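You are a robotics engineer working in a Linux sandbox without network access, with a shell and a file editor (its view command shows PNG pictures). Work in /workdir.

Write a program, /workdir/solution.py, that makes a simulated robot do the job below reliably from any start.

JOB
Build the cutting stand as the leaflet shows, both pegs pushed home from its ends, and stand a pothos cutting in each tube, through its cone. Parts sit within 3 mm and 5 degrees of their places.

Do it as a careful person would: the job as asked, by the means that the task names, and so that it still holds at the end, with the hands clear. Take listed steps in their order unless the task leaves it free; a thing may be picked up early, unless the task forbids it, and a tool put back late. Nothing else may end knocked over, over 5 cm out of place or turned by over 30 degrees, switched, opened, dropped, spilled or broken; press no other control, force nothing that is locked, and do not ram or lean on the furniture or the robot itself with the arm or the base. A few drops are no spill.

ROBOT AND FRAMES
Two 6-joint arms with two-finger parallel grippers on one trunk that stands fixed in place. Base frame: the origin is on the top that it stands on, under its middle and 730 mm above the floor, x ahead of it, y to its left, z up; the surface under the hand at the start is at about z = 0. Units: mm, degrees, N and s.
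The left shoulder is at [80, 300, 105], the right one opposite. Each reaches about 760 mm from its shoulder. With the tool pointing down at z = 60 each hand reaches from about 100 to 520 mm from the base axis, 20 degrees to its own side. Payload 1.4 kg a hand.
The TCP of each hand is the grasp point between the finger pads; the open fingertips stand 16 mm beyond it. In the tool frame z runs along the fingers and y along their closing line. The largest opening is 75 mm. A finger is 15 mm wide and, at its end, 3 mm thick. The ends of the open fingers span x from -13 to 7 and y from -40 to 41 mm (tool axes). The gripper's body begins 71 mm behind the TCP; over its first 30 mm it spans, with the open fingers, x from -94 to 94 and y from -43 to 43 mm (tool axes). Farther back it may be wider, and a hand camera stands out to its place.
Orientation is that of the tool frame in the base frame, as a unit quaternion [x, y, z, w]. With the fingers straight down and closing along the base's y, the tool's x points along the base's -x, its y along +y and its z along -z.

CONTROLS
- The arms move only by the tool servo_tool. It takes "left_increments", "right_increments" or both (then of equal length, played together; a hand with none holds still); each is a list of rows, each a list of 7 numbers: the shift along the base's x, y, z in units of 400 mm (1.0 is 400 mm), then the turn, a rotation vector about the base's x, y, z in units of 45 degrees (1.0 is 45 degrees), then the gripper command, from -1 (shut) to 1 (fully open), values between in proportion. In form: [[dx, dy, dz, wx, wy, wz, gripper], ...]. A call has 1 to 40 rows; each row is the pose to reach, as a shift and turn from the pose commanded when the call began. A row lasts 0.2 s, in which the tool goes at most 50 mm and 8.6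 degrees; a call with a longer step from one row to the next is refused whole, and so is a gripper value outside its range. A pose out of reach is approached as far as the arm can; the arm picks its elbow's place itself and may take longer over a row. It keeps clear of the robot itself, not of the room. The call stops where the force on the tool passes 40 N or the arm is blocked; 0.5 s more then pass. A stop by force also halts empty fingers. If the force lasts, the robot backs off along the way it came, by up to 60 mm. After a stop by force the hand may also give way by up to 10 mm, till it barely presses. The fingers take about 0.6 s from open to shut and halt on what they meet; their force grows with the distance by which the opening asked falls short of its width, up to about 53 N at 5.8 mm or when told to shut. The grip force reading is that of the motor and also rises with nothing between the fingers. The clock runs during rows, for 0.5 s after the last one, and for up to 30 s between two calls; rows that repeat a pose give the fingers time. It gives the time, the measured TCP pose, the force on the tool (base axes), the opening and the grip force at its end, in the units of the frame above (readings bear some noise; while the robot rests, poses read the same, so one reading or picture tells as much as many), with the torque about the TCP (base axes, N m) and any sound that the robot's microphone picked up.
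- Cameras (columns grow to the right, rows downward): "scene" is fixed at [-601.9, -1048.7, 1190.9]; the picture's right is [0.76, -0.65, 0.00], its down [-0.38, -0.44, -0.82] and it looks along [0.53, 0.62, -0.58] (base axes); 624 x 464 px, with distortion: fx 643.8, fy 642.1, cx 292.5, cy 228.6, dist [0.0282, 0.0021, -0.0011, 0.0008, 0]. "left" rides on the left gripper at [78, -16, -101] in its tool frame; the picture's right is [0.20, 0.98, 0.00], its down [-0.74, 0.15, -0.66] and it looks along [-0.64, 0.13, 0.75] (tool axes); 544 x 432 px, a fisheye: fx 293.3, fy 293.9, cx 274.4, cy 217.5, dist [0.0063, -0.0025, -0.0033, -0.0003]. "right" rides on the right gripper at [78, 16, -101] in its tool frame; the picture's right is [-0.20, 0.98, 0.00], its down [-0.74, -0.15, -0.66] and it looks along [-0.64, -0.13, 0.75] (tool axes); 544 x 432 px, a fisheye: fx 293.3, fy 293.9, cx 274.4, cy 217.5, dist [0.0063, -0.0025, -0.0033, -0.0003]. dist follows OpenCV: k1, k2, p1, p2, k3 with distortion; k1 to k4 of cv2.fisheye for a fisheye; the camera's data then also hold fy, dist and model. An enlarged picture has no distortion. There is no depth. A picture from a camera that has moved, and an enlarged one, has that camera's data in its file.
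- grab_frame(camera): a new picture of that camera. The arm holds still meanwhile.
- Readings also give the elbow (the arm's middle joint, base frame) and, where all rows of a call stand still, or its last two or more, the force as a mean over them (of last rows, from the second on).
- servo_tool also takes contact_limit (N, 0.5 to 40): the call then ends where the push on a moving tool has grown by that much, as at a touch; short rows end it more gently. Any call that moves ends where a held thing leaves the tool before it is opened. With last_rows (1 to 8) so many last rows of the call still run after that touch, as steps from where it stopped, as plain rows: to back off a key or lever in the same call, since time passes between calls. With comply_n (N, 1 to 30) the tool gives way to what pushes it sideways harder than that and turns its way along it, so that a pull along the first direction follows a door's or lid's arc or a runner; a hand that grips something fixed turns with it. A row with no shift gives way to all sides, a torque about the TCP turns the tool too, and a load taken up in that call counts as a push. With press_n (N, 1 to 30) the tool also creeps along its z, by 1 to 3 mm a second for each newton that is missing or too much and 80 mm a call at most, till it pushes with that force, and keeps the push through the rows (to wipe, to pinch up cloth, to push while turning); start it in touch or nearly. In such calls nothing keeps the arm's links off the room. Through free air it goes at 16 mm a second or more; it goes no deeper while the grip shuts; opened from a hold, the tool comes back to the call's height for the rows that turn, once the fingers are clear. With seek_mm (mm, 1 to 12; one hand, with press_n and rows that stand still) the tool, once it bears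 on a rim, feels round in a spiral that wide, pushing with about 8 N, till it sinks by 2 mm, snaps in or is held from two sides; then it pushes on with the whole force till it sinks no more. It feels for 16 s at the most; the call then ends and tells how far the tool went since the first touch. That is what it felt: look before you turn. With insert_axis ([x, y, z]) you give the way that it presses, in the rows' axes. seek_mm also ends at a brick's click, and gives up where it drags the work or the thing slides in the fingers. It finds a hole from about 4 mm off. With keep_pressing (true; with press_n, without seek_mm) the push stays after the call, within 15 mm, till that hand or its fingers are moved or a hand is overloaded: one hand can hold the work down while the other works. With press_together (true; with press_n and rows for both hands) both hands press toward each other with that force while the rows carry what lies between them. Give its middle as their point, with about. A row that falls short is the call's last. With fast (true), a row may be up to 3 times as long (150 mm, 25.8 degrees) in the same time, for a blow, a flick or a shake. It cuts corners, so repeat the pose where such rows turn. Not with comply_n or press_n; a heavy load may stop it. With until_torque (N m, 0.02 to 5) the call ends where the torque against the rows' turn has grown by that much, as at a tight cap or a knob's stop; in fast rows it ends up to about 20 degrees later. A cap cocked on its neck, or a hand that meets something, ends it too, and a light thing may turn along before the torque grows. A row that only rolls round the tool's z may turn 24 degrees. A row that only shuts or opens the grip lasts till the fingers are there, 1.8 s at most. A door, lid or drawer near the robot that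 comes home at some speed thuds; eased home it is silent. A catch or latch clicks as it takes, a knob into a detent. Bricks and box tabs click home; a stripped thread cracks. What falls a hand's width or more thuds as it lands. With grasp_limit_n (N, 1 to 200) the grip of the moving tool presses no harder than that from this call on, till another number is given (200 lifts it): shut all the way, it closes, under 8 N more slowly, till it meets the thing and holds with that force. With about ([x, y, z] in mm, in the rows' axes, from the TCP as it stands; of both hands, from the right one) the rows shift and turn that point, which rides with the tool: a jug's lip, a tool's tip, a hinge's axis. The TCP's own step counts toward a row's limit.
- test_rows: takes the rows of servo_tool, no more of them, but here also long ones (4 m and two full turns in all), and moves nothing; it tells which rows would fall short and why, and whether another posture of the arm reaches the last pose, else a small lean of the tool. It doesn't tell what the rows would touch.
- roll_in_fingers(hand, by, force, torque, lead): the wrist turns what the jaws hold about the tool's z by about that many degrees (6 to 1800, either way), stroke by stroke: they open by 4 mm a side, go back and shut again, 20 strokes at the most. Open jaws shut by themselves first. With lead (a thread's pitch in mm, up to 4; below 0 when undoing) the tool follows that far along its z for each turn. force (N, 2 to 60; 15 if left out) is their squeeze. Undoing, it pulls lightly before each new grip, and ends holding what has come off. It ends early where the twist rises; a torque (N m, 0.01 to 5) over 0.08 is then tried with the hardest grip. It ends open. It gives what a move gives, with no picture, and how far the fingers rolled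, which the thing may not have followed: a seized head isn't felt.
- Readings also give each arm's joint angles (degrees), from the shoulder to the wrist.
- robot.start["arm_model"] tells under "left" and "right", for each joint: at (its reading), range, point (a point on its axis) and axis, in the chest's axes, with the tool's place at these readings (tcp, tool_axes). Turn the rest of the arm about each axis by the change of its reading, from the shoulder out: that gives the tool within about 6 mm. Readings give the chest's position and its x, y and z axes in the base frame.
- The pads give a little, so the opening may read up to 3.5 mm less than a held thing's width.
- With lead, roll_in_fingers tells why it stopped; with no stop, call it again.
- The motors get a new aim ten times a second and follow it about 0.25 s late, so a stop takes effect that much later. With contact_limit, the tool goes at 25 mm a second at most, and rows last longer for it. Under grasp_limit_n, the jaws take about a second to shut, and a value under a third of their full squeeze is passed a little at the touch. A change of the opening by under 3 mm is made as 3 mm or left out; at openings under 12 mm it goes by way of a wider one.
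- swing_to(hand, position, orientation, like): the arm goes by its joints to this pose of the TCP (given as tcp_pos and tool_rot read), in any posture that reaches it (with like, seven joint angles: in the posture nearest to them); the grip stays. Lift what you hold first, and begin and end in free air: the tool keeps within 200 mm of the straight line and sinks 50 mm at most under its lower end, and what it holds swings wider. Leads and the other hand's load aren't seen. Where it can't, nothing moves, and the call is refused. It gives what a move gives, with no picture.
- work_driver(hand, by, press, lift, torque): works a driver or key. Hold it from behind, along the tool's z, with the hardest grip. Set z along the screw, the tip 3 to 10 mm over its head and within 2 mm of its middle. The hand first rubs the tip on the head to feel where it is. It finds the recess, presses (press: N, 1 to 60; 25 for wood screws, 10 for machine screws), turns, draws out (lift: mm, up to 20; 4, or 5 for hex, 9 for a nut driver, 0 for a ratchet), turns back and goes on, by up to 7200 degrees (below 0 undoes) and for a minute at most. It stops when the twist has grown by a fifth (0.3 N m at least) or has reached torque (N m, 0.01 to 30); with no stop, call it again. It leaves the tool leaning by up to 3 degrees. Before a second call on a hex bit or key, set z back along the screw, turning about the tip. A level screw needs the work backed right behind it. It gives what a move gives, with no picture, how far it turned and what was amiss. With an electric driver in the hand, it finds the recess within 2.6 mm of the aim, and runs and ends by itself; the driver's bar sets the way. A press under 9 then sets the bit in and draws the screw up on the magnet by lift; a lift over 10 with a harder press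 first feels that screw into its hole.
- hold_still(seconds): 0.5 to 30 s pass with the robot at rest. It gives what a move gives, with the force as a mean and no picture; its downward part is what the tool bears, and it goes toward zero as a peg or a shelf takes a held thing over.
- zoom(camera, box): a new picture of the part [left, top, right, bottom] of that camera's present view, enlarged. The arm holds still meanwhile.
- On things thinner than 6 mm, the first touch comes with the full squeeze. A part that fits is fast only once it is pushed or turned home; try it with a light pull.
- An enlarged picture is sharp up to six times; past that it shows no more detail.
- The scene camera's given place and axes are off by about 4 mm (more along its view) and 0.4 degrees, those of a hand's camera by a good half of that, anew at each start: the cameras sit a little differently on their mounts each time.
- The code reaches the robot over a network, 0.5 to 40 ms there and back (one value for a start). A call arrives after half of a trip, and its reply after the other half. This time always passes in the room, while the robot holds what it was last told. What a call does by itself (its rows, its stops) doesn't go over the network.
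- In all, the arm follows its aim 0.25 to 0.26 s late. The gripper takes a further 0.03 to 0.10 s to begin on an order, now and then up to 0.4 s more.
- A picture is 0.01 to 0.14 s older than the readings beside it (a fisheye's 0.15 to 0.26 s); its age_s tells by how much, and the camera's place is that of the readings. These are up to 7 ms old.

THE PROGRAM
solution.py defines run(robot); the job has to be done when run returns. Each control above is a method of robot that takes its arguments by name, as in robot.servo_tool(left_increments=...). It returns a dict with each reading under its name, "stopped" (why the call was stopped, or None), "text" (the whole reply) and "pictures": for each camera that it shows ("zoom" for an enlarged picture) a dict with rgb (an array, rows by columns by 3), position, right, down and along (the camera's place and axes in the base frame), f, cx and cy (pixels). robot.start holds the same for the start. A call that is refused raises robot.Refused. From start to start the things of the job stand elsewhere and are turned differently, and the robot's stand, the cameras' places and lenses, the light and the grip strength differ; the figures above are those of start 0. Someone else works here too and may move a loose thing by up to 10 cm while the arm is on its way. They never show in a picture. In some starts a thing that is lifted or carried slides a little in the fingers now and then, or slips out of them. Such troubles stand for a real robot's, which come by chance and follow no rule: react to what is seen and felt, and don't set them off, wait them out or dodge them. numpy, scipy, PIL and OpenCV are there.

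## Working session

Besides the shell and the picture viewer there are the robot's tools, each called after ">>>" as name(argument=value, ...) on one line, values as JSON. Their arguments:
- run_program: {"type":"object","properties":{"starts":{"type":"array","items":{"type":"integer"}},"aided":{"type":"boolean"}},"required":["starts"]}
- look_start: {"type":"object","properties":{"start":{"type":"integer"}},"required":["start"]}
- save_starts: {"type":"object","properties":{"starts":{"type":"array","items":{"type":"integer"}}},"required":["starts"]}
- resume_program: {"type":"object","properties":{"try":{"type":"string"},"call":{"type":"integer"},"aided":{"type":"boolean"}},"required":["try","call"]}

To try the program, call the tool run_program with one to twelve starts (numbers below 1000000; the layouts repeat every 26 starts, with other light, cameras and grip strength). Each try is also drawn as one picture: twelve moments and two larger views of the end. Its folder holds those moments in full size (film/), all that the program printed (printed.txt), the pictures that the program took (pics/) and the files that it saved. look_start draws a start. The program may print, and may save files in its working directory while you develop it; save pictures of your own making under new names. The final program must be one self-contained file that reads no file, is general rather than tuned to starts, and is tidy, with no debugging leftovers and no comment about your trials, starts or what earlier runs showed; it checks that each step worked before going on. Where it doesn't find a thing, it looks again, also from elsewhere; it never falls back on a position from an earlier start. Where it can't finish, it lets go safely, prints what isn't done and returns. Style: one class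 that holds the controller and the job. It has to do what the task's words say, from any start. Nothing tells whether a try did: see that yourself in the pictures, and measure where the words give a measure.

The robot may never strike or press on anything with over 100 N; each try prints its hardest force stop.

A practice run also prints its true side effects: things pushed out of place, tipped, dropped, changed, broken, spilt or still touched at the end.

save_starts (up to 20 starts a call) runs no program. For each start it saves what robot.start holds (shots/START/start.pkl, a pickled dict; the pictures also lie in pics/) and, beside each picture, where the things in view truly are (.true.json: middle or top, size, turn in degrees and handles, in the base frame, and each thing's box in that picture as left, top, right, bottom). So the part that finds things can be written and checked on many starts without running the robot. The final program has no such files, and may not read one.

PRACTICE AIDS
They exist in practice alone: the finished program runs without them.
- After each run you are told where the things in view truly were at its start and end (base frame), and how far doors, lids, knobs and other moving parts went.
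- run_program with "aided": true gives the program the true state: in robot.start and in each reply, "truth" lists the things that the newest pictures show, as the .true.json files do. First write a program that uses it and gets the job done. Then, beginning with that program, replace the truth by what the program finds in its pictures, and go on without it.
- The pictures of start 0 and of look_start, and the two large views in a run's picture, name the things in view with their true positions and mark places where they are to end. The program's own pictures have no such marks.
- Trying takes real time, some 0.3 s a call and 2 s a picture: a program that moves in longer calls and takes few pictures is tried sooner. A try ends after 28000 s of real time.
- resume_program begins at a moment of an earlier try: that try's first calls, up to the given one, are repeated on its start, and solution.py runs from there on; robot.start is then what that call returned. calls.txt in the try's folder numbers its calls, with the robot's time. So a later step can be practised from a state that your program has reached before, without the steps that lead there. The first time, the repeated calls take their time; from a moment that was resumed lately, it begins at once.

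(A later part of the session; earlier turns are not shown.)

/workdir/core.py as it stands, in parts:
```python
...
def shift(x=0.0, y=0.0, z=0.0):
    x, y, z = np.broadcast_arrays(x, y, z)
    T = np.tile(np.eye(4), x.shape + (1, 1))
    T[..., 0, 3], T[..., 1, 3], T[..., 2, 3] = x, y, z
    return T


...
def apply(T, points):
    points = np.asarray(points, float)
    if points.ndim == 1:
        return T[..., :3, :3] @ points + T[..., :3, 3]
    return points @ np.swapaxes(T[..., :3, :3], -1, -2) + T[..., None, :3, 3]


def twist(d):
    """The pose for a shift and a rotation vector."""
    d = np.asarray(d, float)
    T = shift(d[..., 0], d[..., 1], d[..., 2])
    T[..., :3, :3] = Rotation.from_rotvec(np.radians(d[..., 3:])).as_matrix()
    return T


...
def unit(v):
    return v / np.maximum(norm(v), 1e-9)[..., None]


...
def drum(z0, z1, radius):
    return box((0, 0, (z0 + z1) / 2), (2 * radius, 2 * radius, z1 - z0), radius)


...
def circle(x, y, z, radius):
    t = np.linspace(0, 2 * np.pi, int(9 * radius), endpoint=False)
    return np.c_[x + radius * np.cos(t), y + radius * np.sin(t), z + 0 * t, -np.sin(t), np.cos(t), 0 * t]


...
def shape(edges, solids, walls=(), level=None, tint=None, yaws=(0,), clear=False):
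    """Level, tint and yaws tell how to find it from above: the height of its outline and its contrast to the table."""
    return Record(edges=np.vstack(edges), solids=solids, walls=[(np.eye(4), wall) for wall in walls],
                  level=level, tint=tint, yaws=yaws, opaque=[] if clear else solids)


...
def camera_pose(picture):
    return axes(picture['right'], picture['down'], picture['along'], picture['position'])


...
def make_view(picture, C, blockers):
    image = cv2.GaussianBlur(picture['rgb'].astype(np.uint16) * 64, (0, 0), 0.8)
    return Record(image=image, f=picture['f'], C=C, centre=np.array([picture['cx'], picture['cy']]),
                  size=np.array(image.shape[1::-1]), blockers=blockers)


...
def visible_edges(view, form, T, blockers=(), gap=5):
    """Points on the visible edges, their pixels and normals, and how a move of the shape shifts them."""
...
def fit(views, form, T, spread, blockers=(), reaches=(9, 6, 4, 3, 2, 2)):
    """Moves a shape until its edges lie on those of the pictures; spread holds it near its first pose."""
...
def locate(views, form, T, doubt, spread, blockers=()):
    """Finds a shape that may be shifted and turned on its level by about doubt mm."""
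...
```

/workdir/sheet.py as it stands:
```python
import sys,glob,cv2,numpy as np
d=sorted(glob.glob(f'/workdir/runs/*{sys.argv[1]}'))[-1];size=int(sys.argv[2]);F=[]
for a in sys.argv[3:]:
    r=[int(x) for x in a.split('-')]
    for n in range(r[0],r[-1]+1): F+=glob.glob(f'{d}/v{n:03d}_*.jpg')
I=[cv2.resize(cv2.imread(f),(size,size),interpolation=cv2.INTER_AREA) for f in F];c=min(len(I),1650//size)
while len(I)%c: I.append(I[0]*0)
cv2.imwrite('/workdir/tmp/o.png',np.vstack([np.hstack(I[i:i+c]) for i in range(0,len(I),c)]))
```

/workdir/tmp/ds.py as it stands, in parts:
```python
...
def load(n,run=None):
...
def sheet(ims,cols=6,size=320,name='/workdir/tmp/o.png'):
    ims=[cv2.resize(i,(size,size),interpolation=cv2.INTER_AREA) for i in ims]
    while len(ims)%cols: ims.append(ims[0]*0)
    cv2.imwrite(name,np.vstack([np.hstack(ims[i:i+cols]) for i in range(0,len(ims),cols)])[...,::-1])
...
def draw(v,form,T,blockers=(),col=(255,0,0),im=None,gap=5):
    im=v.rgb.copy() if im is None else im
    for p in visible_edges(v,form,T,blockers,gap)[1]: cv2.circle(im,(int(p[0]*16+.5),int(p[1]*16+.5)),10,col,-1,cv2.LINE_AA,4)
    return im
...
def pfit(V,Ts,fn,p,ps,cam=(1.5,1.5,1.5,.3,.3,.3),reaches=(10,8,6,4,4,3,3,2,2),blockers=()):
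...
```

```bash
cd /workdir; python3 sheet.py 023_start2 540 75-76 82-85; cat tmp/ds.py; ls runs/023_start2/pics | tail -50 | tr '\n' ' '
```

```text
import sys,pickle,cv2,numpy as np,glob
sys.path.insert(0,'/workdir')
from core import *
np.set_printoptions(precision=2,suppress=True,linewidth=170)
def load(n,run=None):
    f=sorted(glob.glob(f'/workdir/runs/{run or "*"}_start{n}/data.pkl'))[-1]
    d=pickle.load(open(f,'rb'));V=[]
    for t,v in d['views']:
        rgb=cv2.imdecode(v['rgb'],1)
        w=make_view(dict(rgb=rgb,f=v['f'],cx=v['centre'][0],cy=v['centre'][1]),v['C'],v['blockers']);w.tag=t;w.rgb=rgb;V.append(w)
    d['views']=V
    t=[t for t in d['truth'] if 'board' in t['name']][0]
    d['fix']=d['board']@inverse(flat(*t['centre'][:2],t['yaw']))
    for t in d['truth']: t['T']=d['fix']@flat(*t['centre'][:2],t['yaw'])
    return d
def sheet(ims,cols=6,size=320,name='/workdir/tmp/o.png'):
    ims=[cv2.resize(i,(size,size),interpolation=cv2.INTER_AREA) for i in ims]
    while len(ims)%cols: ims.append(ims[0]*0)
    cv2.imwrite(name,np.vstack([np.hstack(ims[i:i+cols]) for i in range(0,len(ims),cols)])[...,::-1])
def upright(v):
    "picture turned so that up is up"
    u=v.C[2,:2];k=int(np.round(np.arctan2(u[0],-u[1])/np.pi*2))%4
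    return np.ascontiguousarray(np.rot90(v.rgb,k))
def draw(v,form,T,blockers=(),col=(255,0,0),im=None,gap=5):
    im=v.rgb.copy() if im is None else im
    for p in visible_edges(v,form,T,blockers,gap)[1]: cv2.circle(im,(int(p[0]*16+.5),int(p[1]*16+.5)),10,col,-1,cv2.LINE_AA,4)
    return im
def rect(v,T,ur,vr,s=6,g=10):
    "plane z=0 of T; u right, v up"
    u=np.arange(ur[0],ur[1],1/s);w=np.arange(vr[1],vr[0],-1/s)
    P=np.stack(list(np.meshgrid(u,w))+[np.zeros((len(w),len(u)))],-1)
    im=sample(v.rgb,pixels(v,apply(inverse(v.C)@T,P))).copy()
    im=(255*(im/255.)**0.7).astype(np.uint8)
    if g:
        o=im.copy()
        for x in np.arange(np.ceil(ur[0]/g)*g,ur[1],g):
            o[:,int((x-ur[0])*s+.5)]=(0,255,255);cv2.putText(im,str(int(x)),(int((x-ur[0])*s)+2,12),0,.4,(255,255,0))
        for y in np.arange(np.floor(vr[1]/g)*g,vr[0],-g):
            o[min(int((vr[1]-y)*s+.5),len(o)-1)]=(0,255,255);cv2.putText(im,str(int(y)),(2,int((vr[1]-y)*s)-2),0,.4,(255,255,0))
        im=cv2.addWeighted(im,.7,o,.3,0)
    return im
def cuboid(c,s,trim=1.5):
    c,h=np.array(c,float),np.array(s)/2;out=[]
    for k in range(3):
        for p in grid(*[(0,) if j==k else(-1,1) for j in range(3)]):
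            e=np.eye(3)[k];out.append(line(c+(p-e)*h,c+(p+e)*h,trim))
    return np.vstack(out)
from scipy.spatial import cKDTree
def pfit(V,Ts,fn,p,ps,cam=(1.5,1.5,1.5,.3,.3,.3),reaches=(10,8,6,4,4,3,3,2,2),blockers=()):
    p0=p=np.array(p,float);ps=np.array(ps,float);n=len(p);Ts=list(Ts);T0=list(Ts)
    for reach in reaches:
        f=fn(p);fs=[fn(p+1e-4*e) for e in np.eye(n)];A=[];B=[];W=[]
        for k,(v,T) in enumerate(zip(V,Ts)):
            pts,uv,nr,J=visible_edges(v,f,T,blockers,3)
            if not len(pts): continue
            eye=apply(inverse(T),v.C[:3,3]);o=outline(f,eye)[:,:3];i=cKDTree(o).query(pts)[1]
            D=[]
            for g in fs:
                o2=outline(g,eye)[:,:3];j=cKDTree(o2).query(pts)[1];dd=(o2[j]-pts)/1e-4;dd[norm(dd)>10]=0;D.append((dd*J[:,:3]).sum(1))
            off,cl=nearest_edges(v,uv,nr,reach);M=np.zeros((len(pts),n+6*len(V)));M[:,:n]=np.array(D).T;M[:,n+6*k:n+6*k+6]=J
            A.append(M);B.append(off);W.append(cl)
        A,B,W=np.vstack(A),np.hstack(B),np.hstack(W);pr=1/np.r_[ps,np.tile(cam,len(V))]**2*4;x=np.zeros(len(pr))
        st=np.r_[p-p0,np.hstack([untwist(inverse(a)@b) for a,b in zip(T0,Ts)])]
        for sc in(.6,.36,.24):
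            w=W/(1+((B-A@x)/max(sc*reach,.6))**2)**2;H=A.T@(A*w[:,None])+np.diag(pr);x=np.linalg.solve(H,A.T@(w*B)-pr*st)
        p=p+x[:n];Ts=[T@twist(x[n+6*k:n+6*k+6]) for k,T in enumerate(Ts)]
    print('p',p,'\nsd',np.sqrt(np.diag(np.linalg.inv(H))[:n])*2,'share',((abs(B-A@x)<1)&(W>0)).mean())
    return p,Ts
608_zoom.json 608_zoom.png 624_zoom.json 624_zoom.png 625_zoom.json 625_zoom.png 631_zoom.json 631_zoom.png 640_zoom.json 640_zoom.png 643_zoom.json 643_zoom.png 644_zoom.json 644_zoom.png 654_zoom.json 654_zoom.png 655_zoom.json 655_zoom.png 667_zoom.json 667_zoom.png 668_zoom.json 668_zoom.png 673_zoom.json 673_zoom.png 681_zoom.json 681_zoom.png 684_zoom.json 684_zoom.png 685_zoom.json 685_zoom.png 695_zoom.json 695_zoom.png 696_zoom.json 696_zoom.png 705_zoom.json 705_zoom.png 706_zoom.json 706_zoom.png 714_zoom.json 714_zoom.png 715_zoom.json 715_zoom.png 724_zoom.json 724_zoom.png 725_zoom.json 725_zoom.png 733_zoom.json 733_zoom.png 734_zoom.json 734_zoom.png 
```

View /workdir/tmp/o.png

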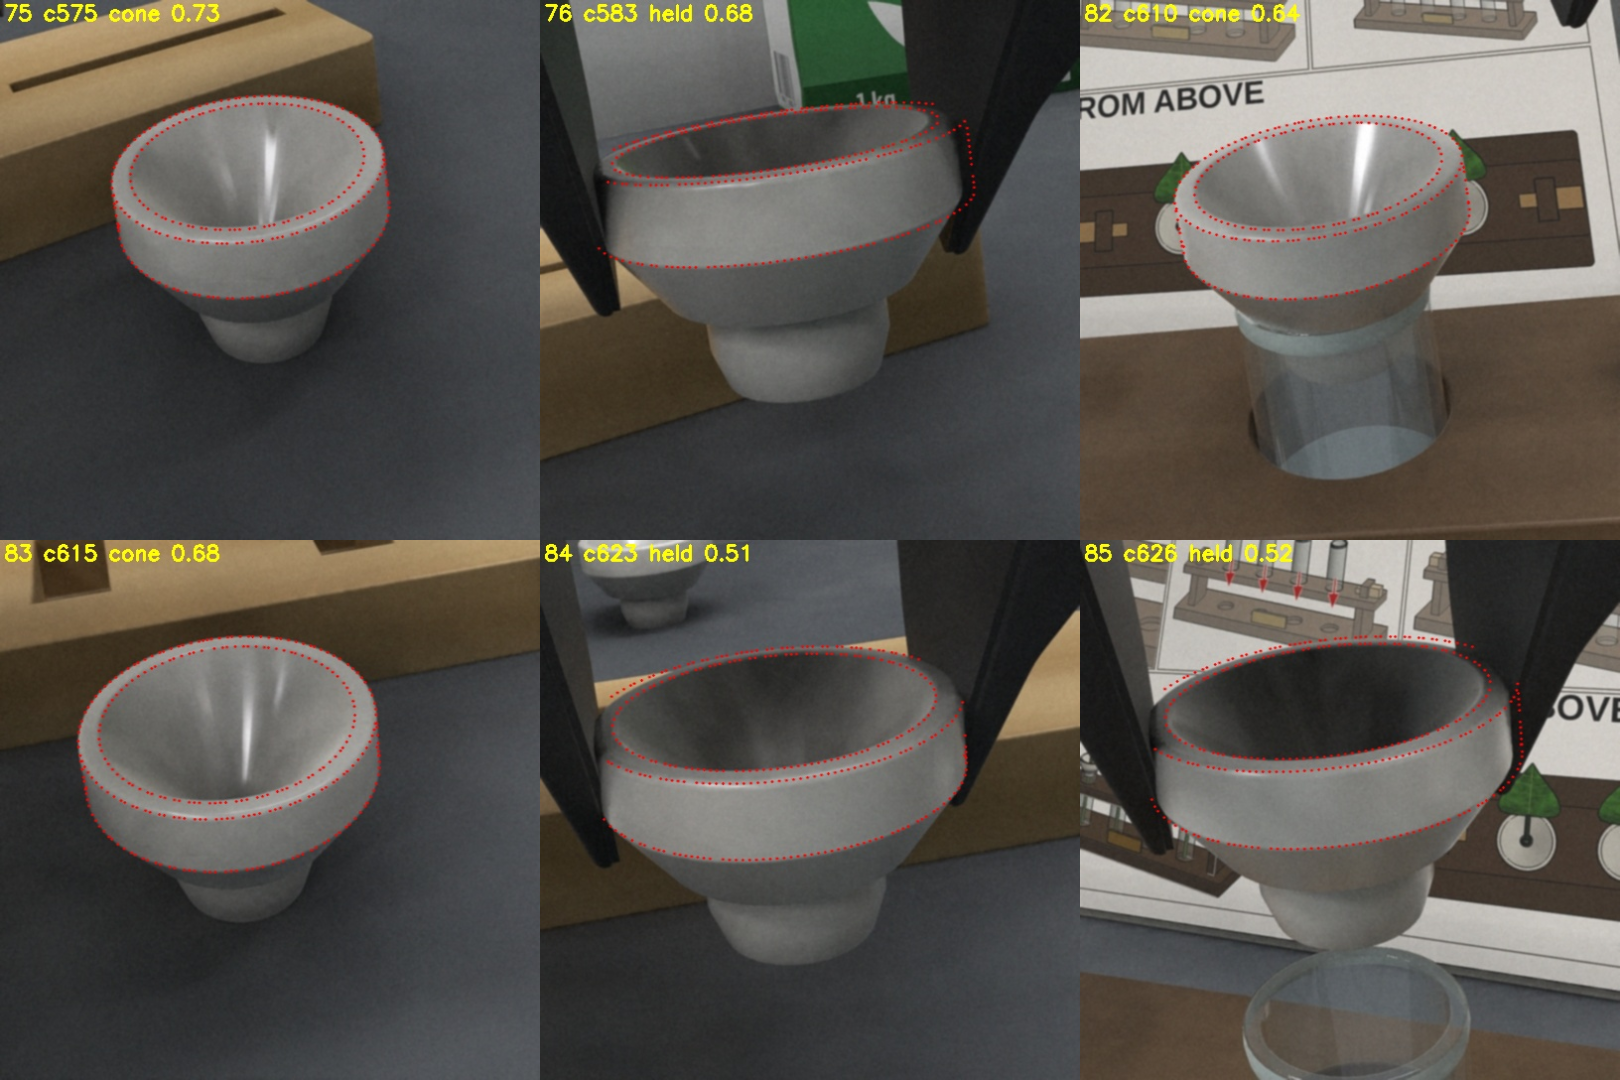

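```bash
cd /workdir; cat > tmp/cone.py <<'EOF'
from ds import *
import json
def raw(run,n):
    j=json.load(open(f'/workdir/runs/{run}/pics/{n:03d}_zoom.json'));j['rgb']=cv2.imread(f'/workdir/runs/{run}/pics/{n:03d}_zoom.png')[...,::-1].copy()
    v=make_view(j,camera_pose(j),[]);v.rgb=j['rgb'];return v
def guess(v,u,w,px,zc,d):
    "object upright whose axis point zc is at pixel u,w with diameter d spanning px"
    Z=v.f*d/px;p=apply(v.C,np.r_[(np.array([u,w])-v.centre)/v.f*Z,Z]);return shift(*p)@shift(z=-zc)
if __name__=='__main__':
    V=[raw('023_start2',n) for n in (624,631,668,673,681,684)]
    sheet([v.rgb for v in V],3,360)
EOF
cd tmp; python3 cone.py
```

```text
(no output)
```

View /workdir/tmp/o.png

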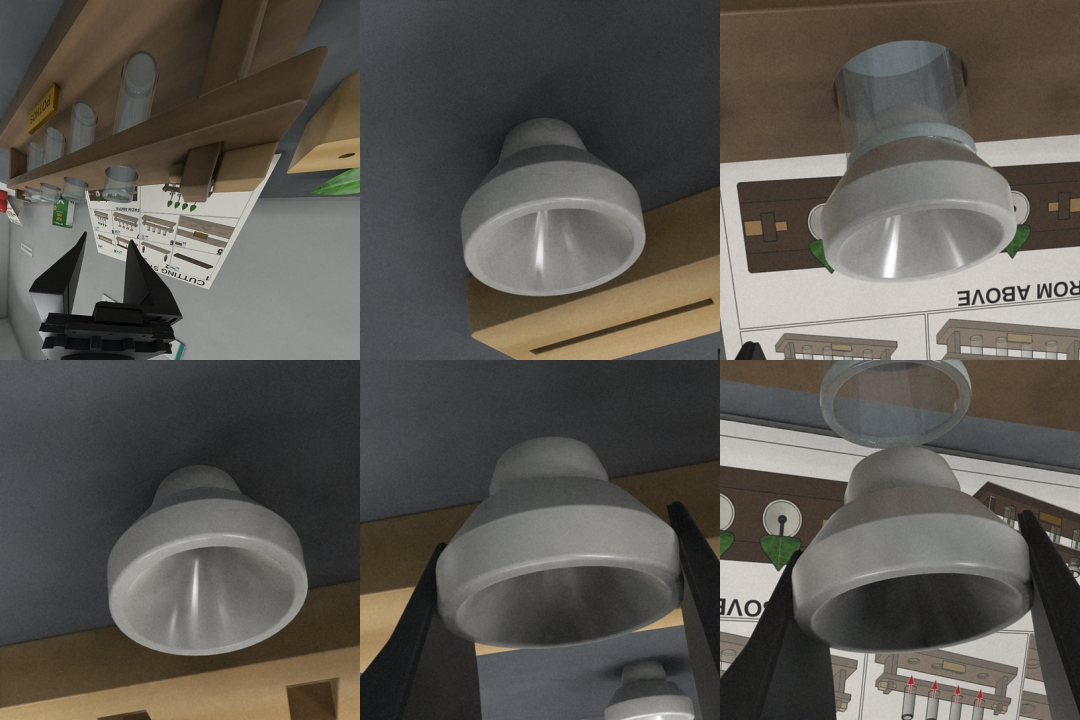

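```bash
cd /workdir/tmp; cat > cone2.py <<'EOF'
from cone import *
V=[raw('023_start2',n) for n in (631,640,668,673,681,684)]
G=[(292,345,275),(265,392,365),(300,365,290),(315,365,300),(300,362,365),(290,370,365)]
def form(p):
    r0,z1,r1,z2,r2,z3,r3,z4,r4,ri=p
    prof=[(0,r0),(z1,r1),(z2,r2),(z3,r3)]
    zs=np.arange(0,21,1.5);rs=np.interp(zs,*np.array(prof).T)
    S=[drum(z,z+1.5,r-.15) for z,r in zip(zs,rs)]+[drum(z3+.3,29,21.3)]
    return shape([circle(0,0,0.3,r0),circle(0,0,z3,r3),circle(0,0,z4,r4),circle(0,0,30,ri)],S,[(0,r0,z1,r1),(z1,r1,z2,r2),(z2,r2,z3,r3),(z3,r3,28.5,r3)])
p=[10.2,6,12,10,12,21.6,22,29.5,21.5,18.9]
Ts=[]
for v,g in zip(V,G):
    T=guess(v,*g,30,44);f=form(p)
    best=None
    for dz in (-6,-3,0,3,6):
        r=locate([v],f,shift(*(dz*unit(T[:3,3]-v.C[:3,3])))@T,4,(5,5,5,4,4,1))
        if best is None or r.share>best.share: best=r
    print(best.share,best.count);Ts.append(best.T)
p,Ts=pfit(V,Ts,form,p,[1,2,1,2,1,.001,.001,1,1,1],cam=(5,5,5,4,4,1))
p,Ts=pfit(V,Ts,form,p,[1,2,1,2,1,.5,.001,1,1,1],cam=(5,5,5,4,4,1),reaches=(6,4,3,3,2,2,2))
sheet([np.rot90(draw(v,form(p),T),2) for v,T in zip(V,Ts)],3,500)
EOF
python3 cone2.py
```

```text
0.37073170731707317 152
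0.41830065359477125 192
0.4657210401891253 197
0.41870824053452116 188
0.3991769547325103 194
0.39787234042553193 187
p [11.09  6.14 11.85  8.64 12.49 21.6  22.   29.57 21.7  18.61] 
sd [0.06 1.74 0.28 0.71 0.51 0.   0.   0.03 0.04 0.04] share 0.5196454948301329
p [11.43  5.82 11.78  8.25 12.68 21.38 22.   29.54 21.87 18.78] 
sd [0.06 1.02 0.22 0.89 0.62 0.04 0.   0.03 0.04 0.04] share 0.5311398354876615
```

View /workdir/tmp/o.png

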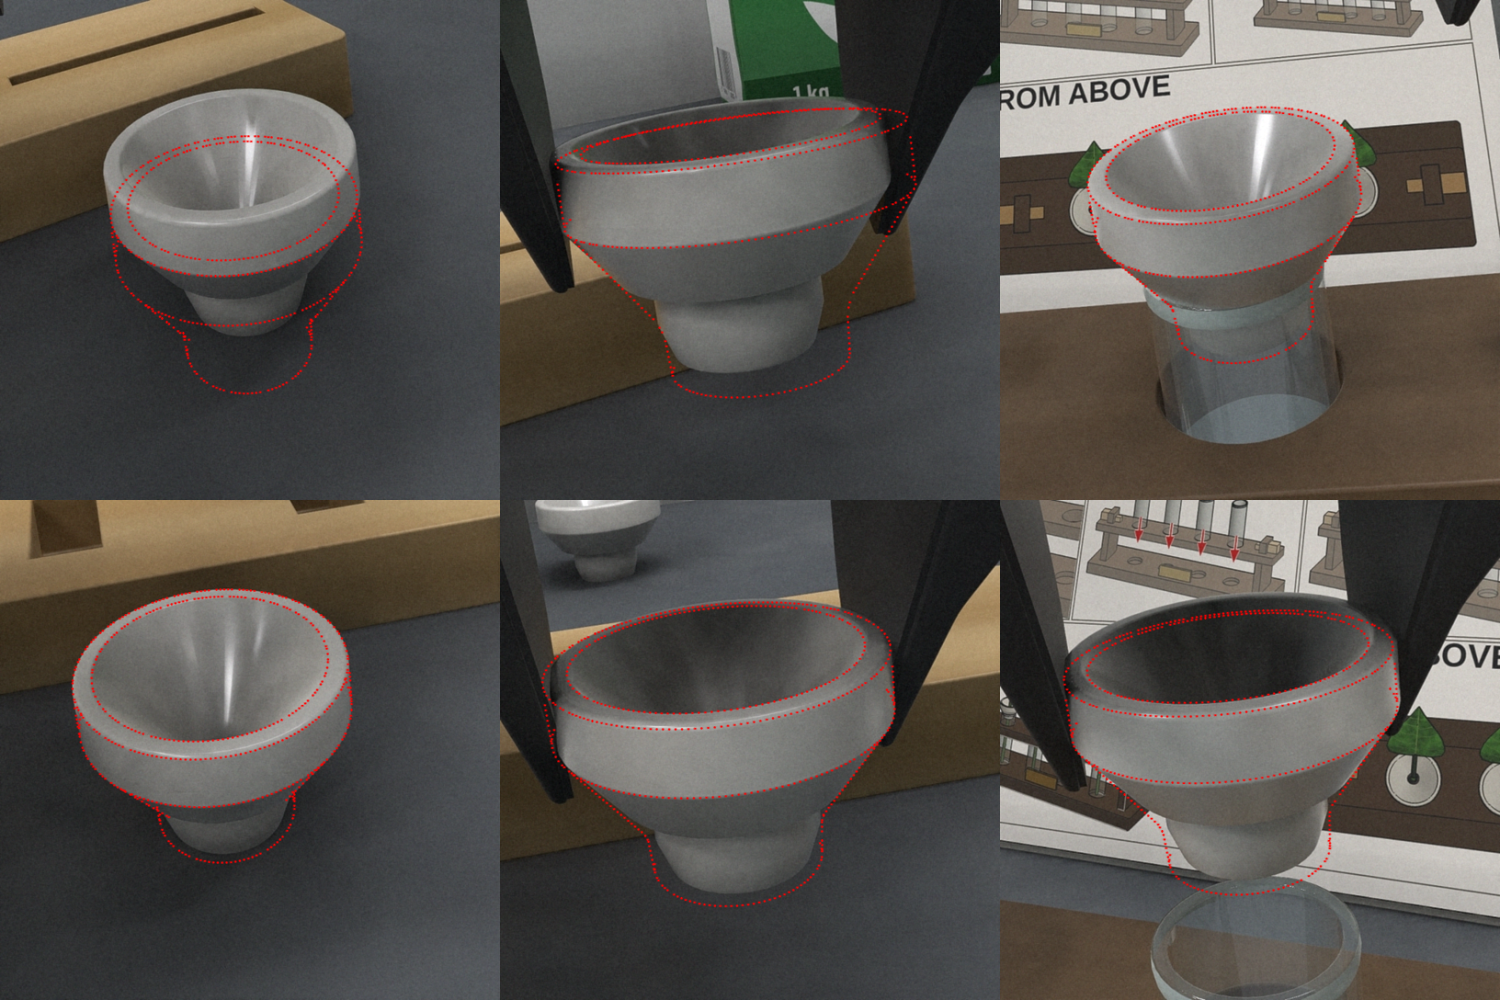

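```bash
cd /workdir/tmp; cat > cone3.py <<'EOF'
from cone import *
from scipy.optimize import least_squares
V=[raw('023_start2',n) for n in (631,640,668,673,681,684)]
G=[(292,345,275),(265,392,365),(300,365,290),(315,365,300),(300,362,365),(290,370,365)]
# points read off the 500 px sheet (rotated pictures)
P=[[(240,335),(195,312),(185,292),(297,300),(302,278),(130,240),(350,210),(107,195),(355,150),(240,89),(104,160),(230,275)],
   [(738,372),(672,345),(657,305),(812,338),(824,290),(600,268),(860,222),(563,215),(888,160),(700,245)],
   None,
   [(222,853),(178,832),(165,803),(283,818),(287,798),(72,690),(349,680),(78,730),(350,715),(225,589),(215,806)],
   [(735,893),(668,862),(655,832),(810,855),(820,812),(600,793),(860,775),(562,740),(894,720),(740,597),(720,797)],
   [(1245,880),(1180,850),(1165,815),(1320,840),(1328,800),(1110,778),(1368,762),(1070,720),(1398,690),(1250,592),(1230,783)]]
def form(p):
    r0,z1,r1,z2,r2,z3,r3,z4,r4,ri=p
    prof=[(0,r0),(z1,r1),(z2,r2),(z3,r3)]
    zs=np.arange(0,21,1.5);rs=np.interp(zs,*np.array(prof).T)
    S=[drum(z,z+1.5,r-.15) for z,r in zip(zs,rs)]+[drum(z3+.3,29,21.3)]
    return shape([circle(0,0,0.3,r0),circle(0,0,z3,r3),circle(0,0,z4,r4),circle(0,0,30,ri)],S,[(0,r0,z1,r1),(z1,r1,z2,r2),(z2,r2,z3,r3),(z3,r3,28.5,r3)])
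p=np.array([9.3,6,11.3,10,11.5,21.6,22,29.5,21.5,18.9])
use=[k for k in range(6) if P[k]]
T0=[guess(V[k],*G[k],30,44) for k in use]
UV=[543-(np.array(P[k])%500+.5)*544/500+.5 for k in use]
def res(x):
    q=p.copy();q[:5]=x[:5];f=form(q);out=[(x[:5]-p[:5])*.3]
    for j,k in enumerate(use):
        T=T0[j]@twist(np.r_[x[5+5*j:10+5*j],0]);uv=visible_edges(V[k],f,T,(),.5)[1]
        out+=[cKDTree(uv).query(UV[j])[0],x[8+5*j:10+5*j]*.2]
    return np.concatenate(out)
x=np.r_[p[:5],np.zeros(5*len(use))]
for eps in (.5,.2,.1):
    def jac(x): return np.stack([(res(x+eps*e)-res(x-eps*e))/2/eps for e in np.eye(len(x))],1)
    r=least_squares(res,x,jac,loss='soft_l1',f_scale=3,max_nfev=12);x=r.x;print(x[:5],r.cost)
p[:5]=x[:5];Ts=[T0[j]@twist(np.r_[x[5+5*j:10+5*j],0]) for j in range(len(use))];V=[V[k] for k in use]
p,Ts=pfit(V,Ts,form,p,[1,2,1,2,1,.5,.001,1,1,1],cam=(5,5,5,4,4,1),reaches=(8,6,4,3,3,2,2,2))
pickle.dump((p,Ts),open('cone.pkl','wb'))
sheet([np.rot90(draw(v,form(p),T),2) for v,T in zip(V,Ts)],3,500)
EOF
time python3 cone3.py
```

```text
[ 7.57  6.38 12.12  8.61 11.18] 606.4196160913821
[ 8.    6.26 12.29  8.14 11.19] 372.1096127222636
[ 8.14  6.1  12.43  7.38 10.97] 314.02448575308995
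p [ 9.75  6.77 11.9   6.09 11.43 21.12 22.   29.5  22.01 18.99] 
sd [0.05 1.69 0.54 1.16 0.82 0.04 0.   0.03 0.04 0.04] share 0.6118099231306778
real	0m24.912s
user	0m25.483s
sys	0m0.104s
```

View /workdir/tmp/o.png

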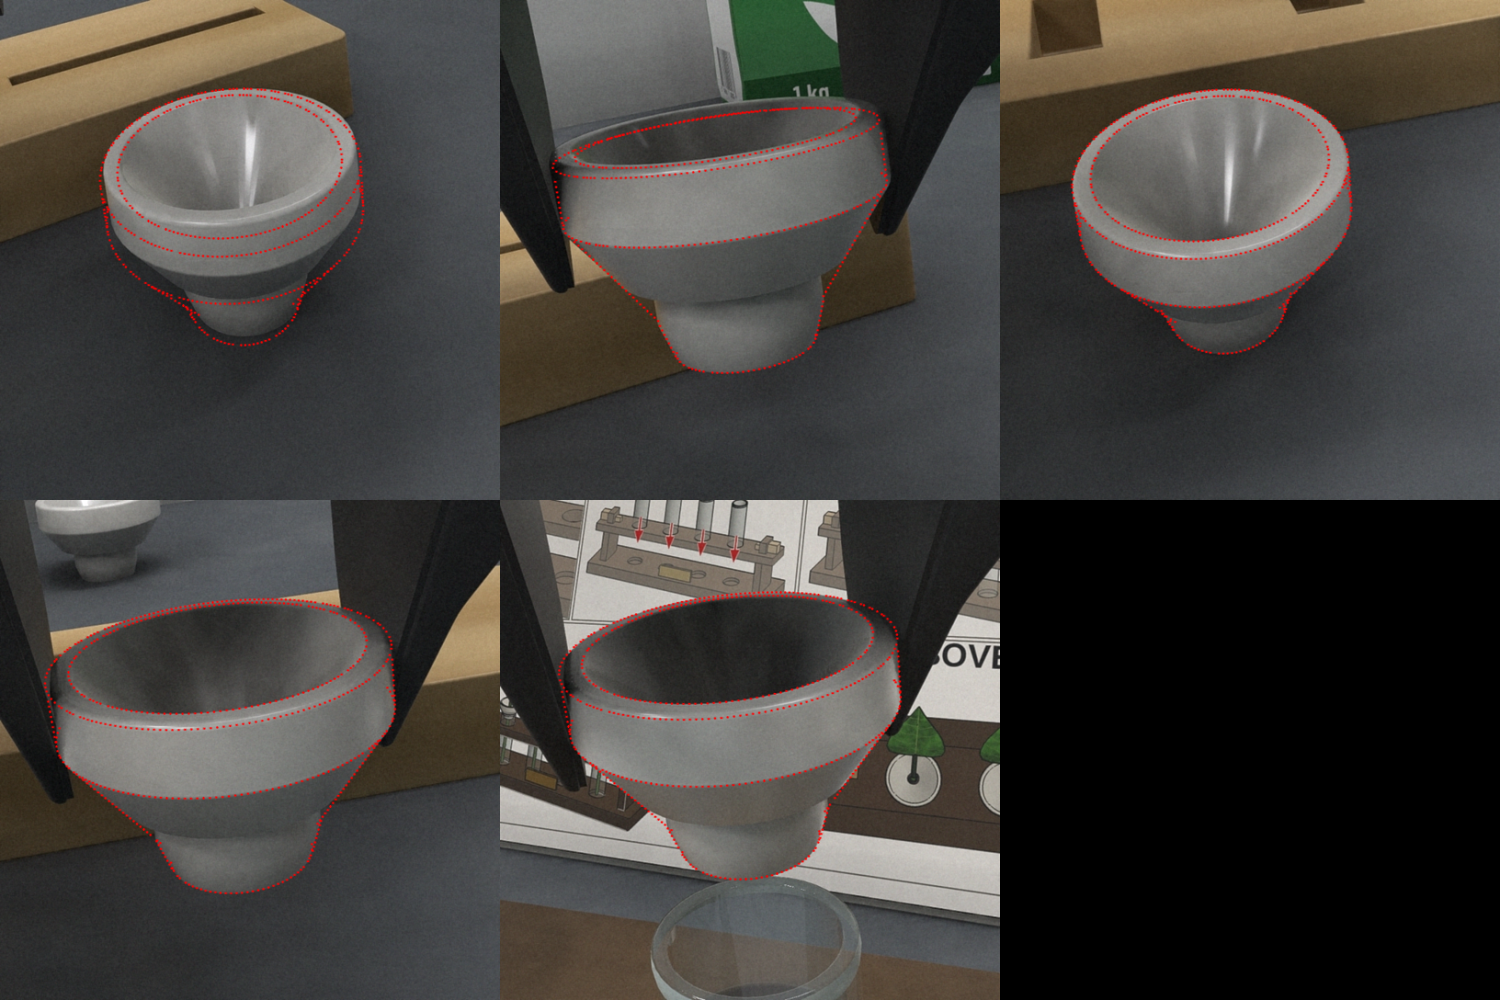

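```bash
cd /workdir/tmp; cat > cone4.py <<'EOF'
from cone import *
V=[raw('023_start2',n) for n in (631,640,673,681,684)]
_,Ts=pickle.load(open('cone.pkl','rb'))
def form(p):
    r0,z1,r1,z2,r2,z3,r3,z4,r4,ri,zi=p
    zs=np.arange(0,12,3);S=[drum(z,z+3,np.interp(z,(0,z1),(r0,r1))-.1) for z in zs]
    S+=[drum(z,z+1.5,np.interp(z,(z2,z3),(r2,r3))-.1) for z in np.arange(z2,20,1.5)]+[drum(z3+.1,29,21.6)]
    return shape([circle(0,0,0.2,r0),circle(0,0,z2,r2),circle(0,0,z3,r3),circle(0,0,z4,r4),circle(0,0,zi,ri)],S,[(0,r0,z1,r1),(z1,r1,z2,r1),(z2,r2,z3,r3),(z3,r3,28.5,r3)])
p=np.array([9.7,5,11.9,12,14.3,21.1,22,29.5,21.7,18.9,30])
Ts[0]=guess(V[0],292,345,272,30,44)
for k in (0,1):
  R=[fit([V[k]],form(p),Ts[k]@twist(np.r_[np.random.normal(size=3)*2.5,np.random.normal(size=2)*3,0]),(6,6,6,5,5,1),(),(16,12,9,6,4,3,2,2)) for _ in range(60)]
  r=max(R,key=lambda r:r.share);print(r.share);Ts[k]=r.T
p,Ts=pfit(V,Ts,form,p,[1,2,1,1,1,.5,.001,1,1,1,.01],cam=(5,5,5,4,4,1),reaches=(10,8,6,4,3,3,2,2,2))
pickle.dump((p,Ts),open('cone2.pkl','wb'))
sheet([np.rot90(draw(v,form(p),T),2) for v,T in zip(V,Ts)],3,500)
EOF
time python3 cone4.py
```

```text
0.3865168539325843
0.5995934959349594
p [ 9.68  5.07 11.36 12.03 15.61 21.06 22.   29.54 22.   19.07 30.  ] 
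sd [0.05 0.33 0.08 0.06 0.07 0.04 0.   0.03 0.04 0.04 0.01] share 0.6803953871499177
real	0m5.157s
user	0m5.974s
sys	0m0.052s
```

View /workdir/tmp/o.png

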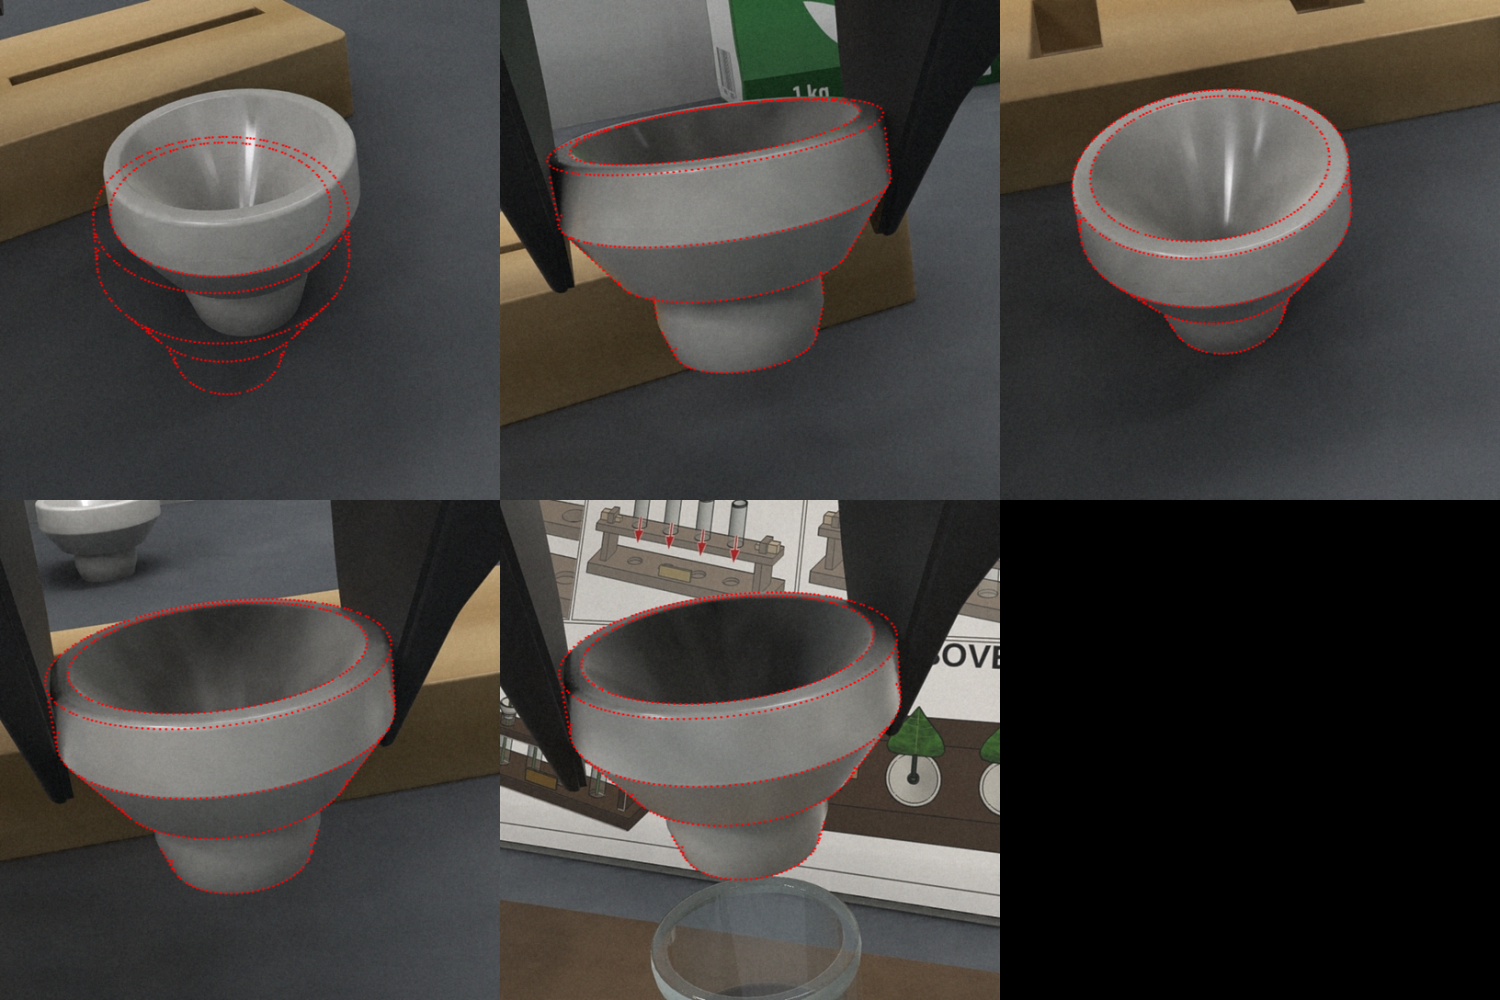

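```bash
cd /workdir; grep -E "held pic|locate tube" runs/023_start2/log.txt | sed -n '/locate tube/,$p' | head -24 | cut -c1-150; python3 sheet.py 023_start2 540 44-46 52-54
```

```text
[179 290s] locate tube 6 pic 4 share 0.78 n 233 moved [-0.5  0.8  0.2 -0.  -0.1 -0. ] (477.5,-31.2,0.2 yaw 0.0 tilt 0.1)
[179 292s] locate tube 6 pic 4 share 0.34 n 100 moved [3.8 0.3 0.  0.  0.  0. ] (627.8,-659.7,0.0 yaw 0.0 tilt 0.0)
[179 294s] locate tube 6 pic 4 share 0.77 n 201 moved [0.2 0.2 0.1 0.  0.  0. ] (170.2,-111.8,0.1 yaw 0.0 tilt 0.0)
[179 296s] locate tube 6 pic 4 share 0.69 n 208 moved [ 1.2 -0.1 -0.2  0.  -0.1  0. ] (453.2,527.9,-0.2 yaw 0.0 tilt 0.1)
[179 299s] locate tube 6 pic 4 share 0.73 n 209 moved [-0.4  1.5  0.2  0.  -0.1 -0. ] (197.6,173.5,0.2 yaw -0.0 tilt 0.1)
[194 377s] held pic 6 share 0.89 n 177 slid [-1.8  0.5 -0.5  0.2 -2.3 -0.2]
[197 389s] held pic 7 share 0.92 n 185 slid [ 0.8  0.2 -0.  -0.1 -0.2 -0.1]
[225 449s] held pic 12 share 0.91 n 184 slid [-1.2  0.4  0.6  0.1 -0.1 -0.1]
[228 462s] held pic 13 share 0.88 n 181 slid [ 1.3  0.2 -0.4  0.1 -0.8 -0.1]
[255 529s] held pic 18 share 0.92 n 307 slid [ 0.7  0.2 -0.3 -0.4  0.1  0.1]
[258 535s] held pic 19 share 0.81 n 270 slid [ 0.2 -0.1  0.  -0.3 -0.1  0.1]
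[268 571s] held pic 21 share 0.80 n 268 slid [-0.5 -0.1 -0.2 -0.3  1.7  0.1]
[271 581s] held pic 22 share 0.82 n 274 slid [-0.2 -0.1 -0.  -0.4  0.2  0.1]
[292 615s] held pic 26 share 0.84 n 166 slid [ 0.3  0.3 -1.  -0.2 -0.6 -0.6]
[295 625s] held pic 27 share 0.79 n 158 slid [ 0.4  0.2 -0.5  0.6  1.   0.2]
[339 713s] held pic 35 share 0.80 n 67 slid [ 0.3  0.  -1.4 -0.   1.2 -0.1]
[342 729s] held pic 36 share 0.73 n 63 slid [ 0.5 -0.1 -1.   0.2 -0.6  0.2]
[385 820s] held pic 44 share 0.93 n 263 slid [ 1.3  0.1 -1.8  0.1 -4.3  0.1]
[388 831s] held pic 45 share 0.85 n 165 slid [-2.3 -0.1  2.7  0.1  3.9  0.1]
[411 894s] locate tube 1 pic 49 share 0.75 n 214 moved [ 0.3  0.1  0.1  0.  -0.1 -0. ] (170.5,-111.8,0.2 yaw -0.0 tilt 0.1)
[419 907s] held pic 50 share 0.70 n 200 slid [ 0.2  0.2 -1.  -0.1  0.1  0.3]
[422 916s] held pic 51 share 0.76 n 215 slid [ 0.3  0.  -0.3  0.  -0.3 -0.1]
[444 995s] locate tube 1 pic 54 share 0.77 n 189 moved [-0.1  0.3  0.3  0.2 -0.6 -0. ] (364.5,-180.3,18.2 yaw -61.5 tilt 0.1)
[450 1004s] locate tube 1 pic 55 share 0.74 n 206 moved [-0.3  0.4  0.2  0.1  0.2 -0. ] (477.3,-30.9,0.4 yaw 0.0 tilt 0.1)
```

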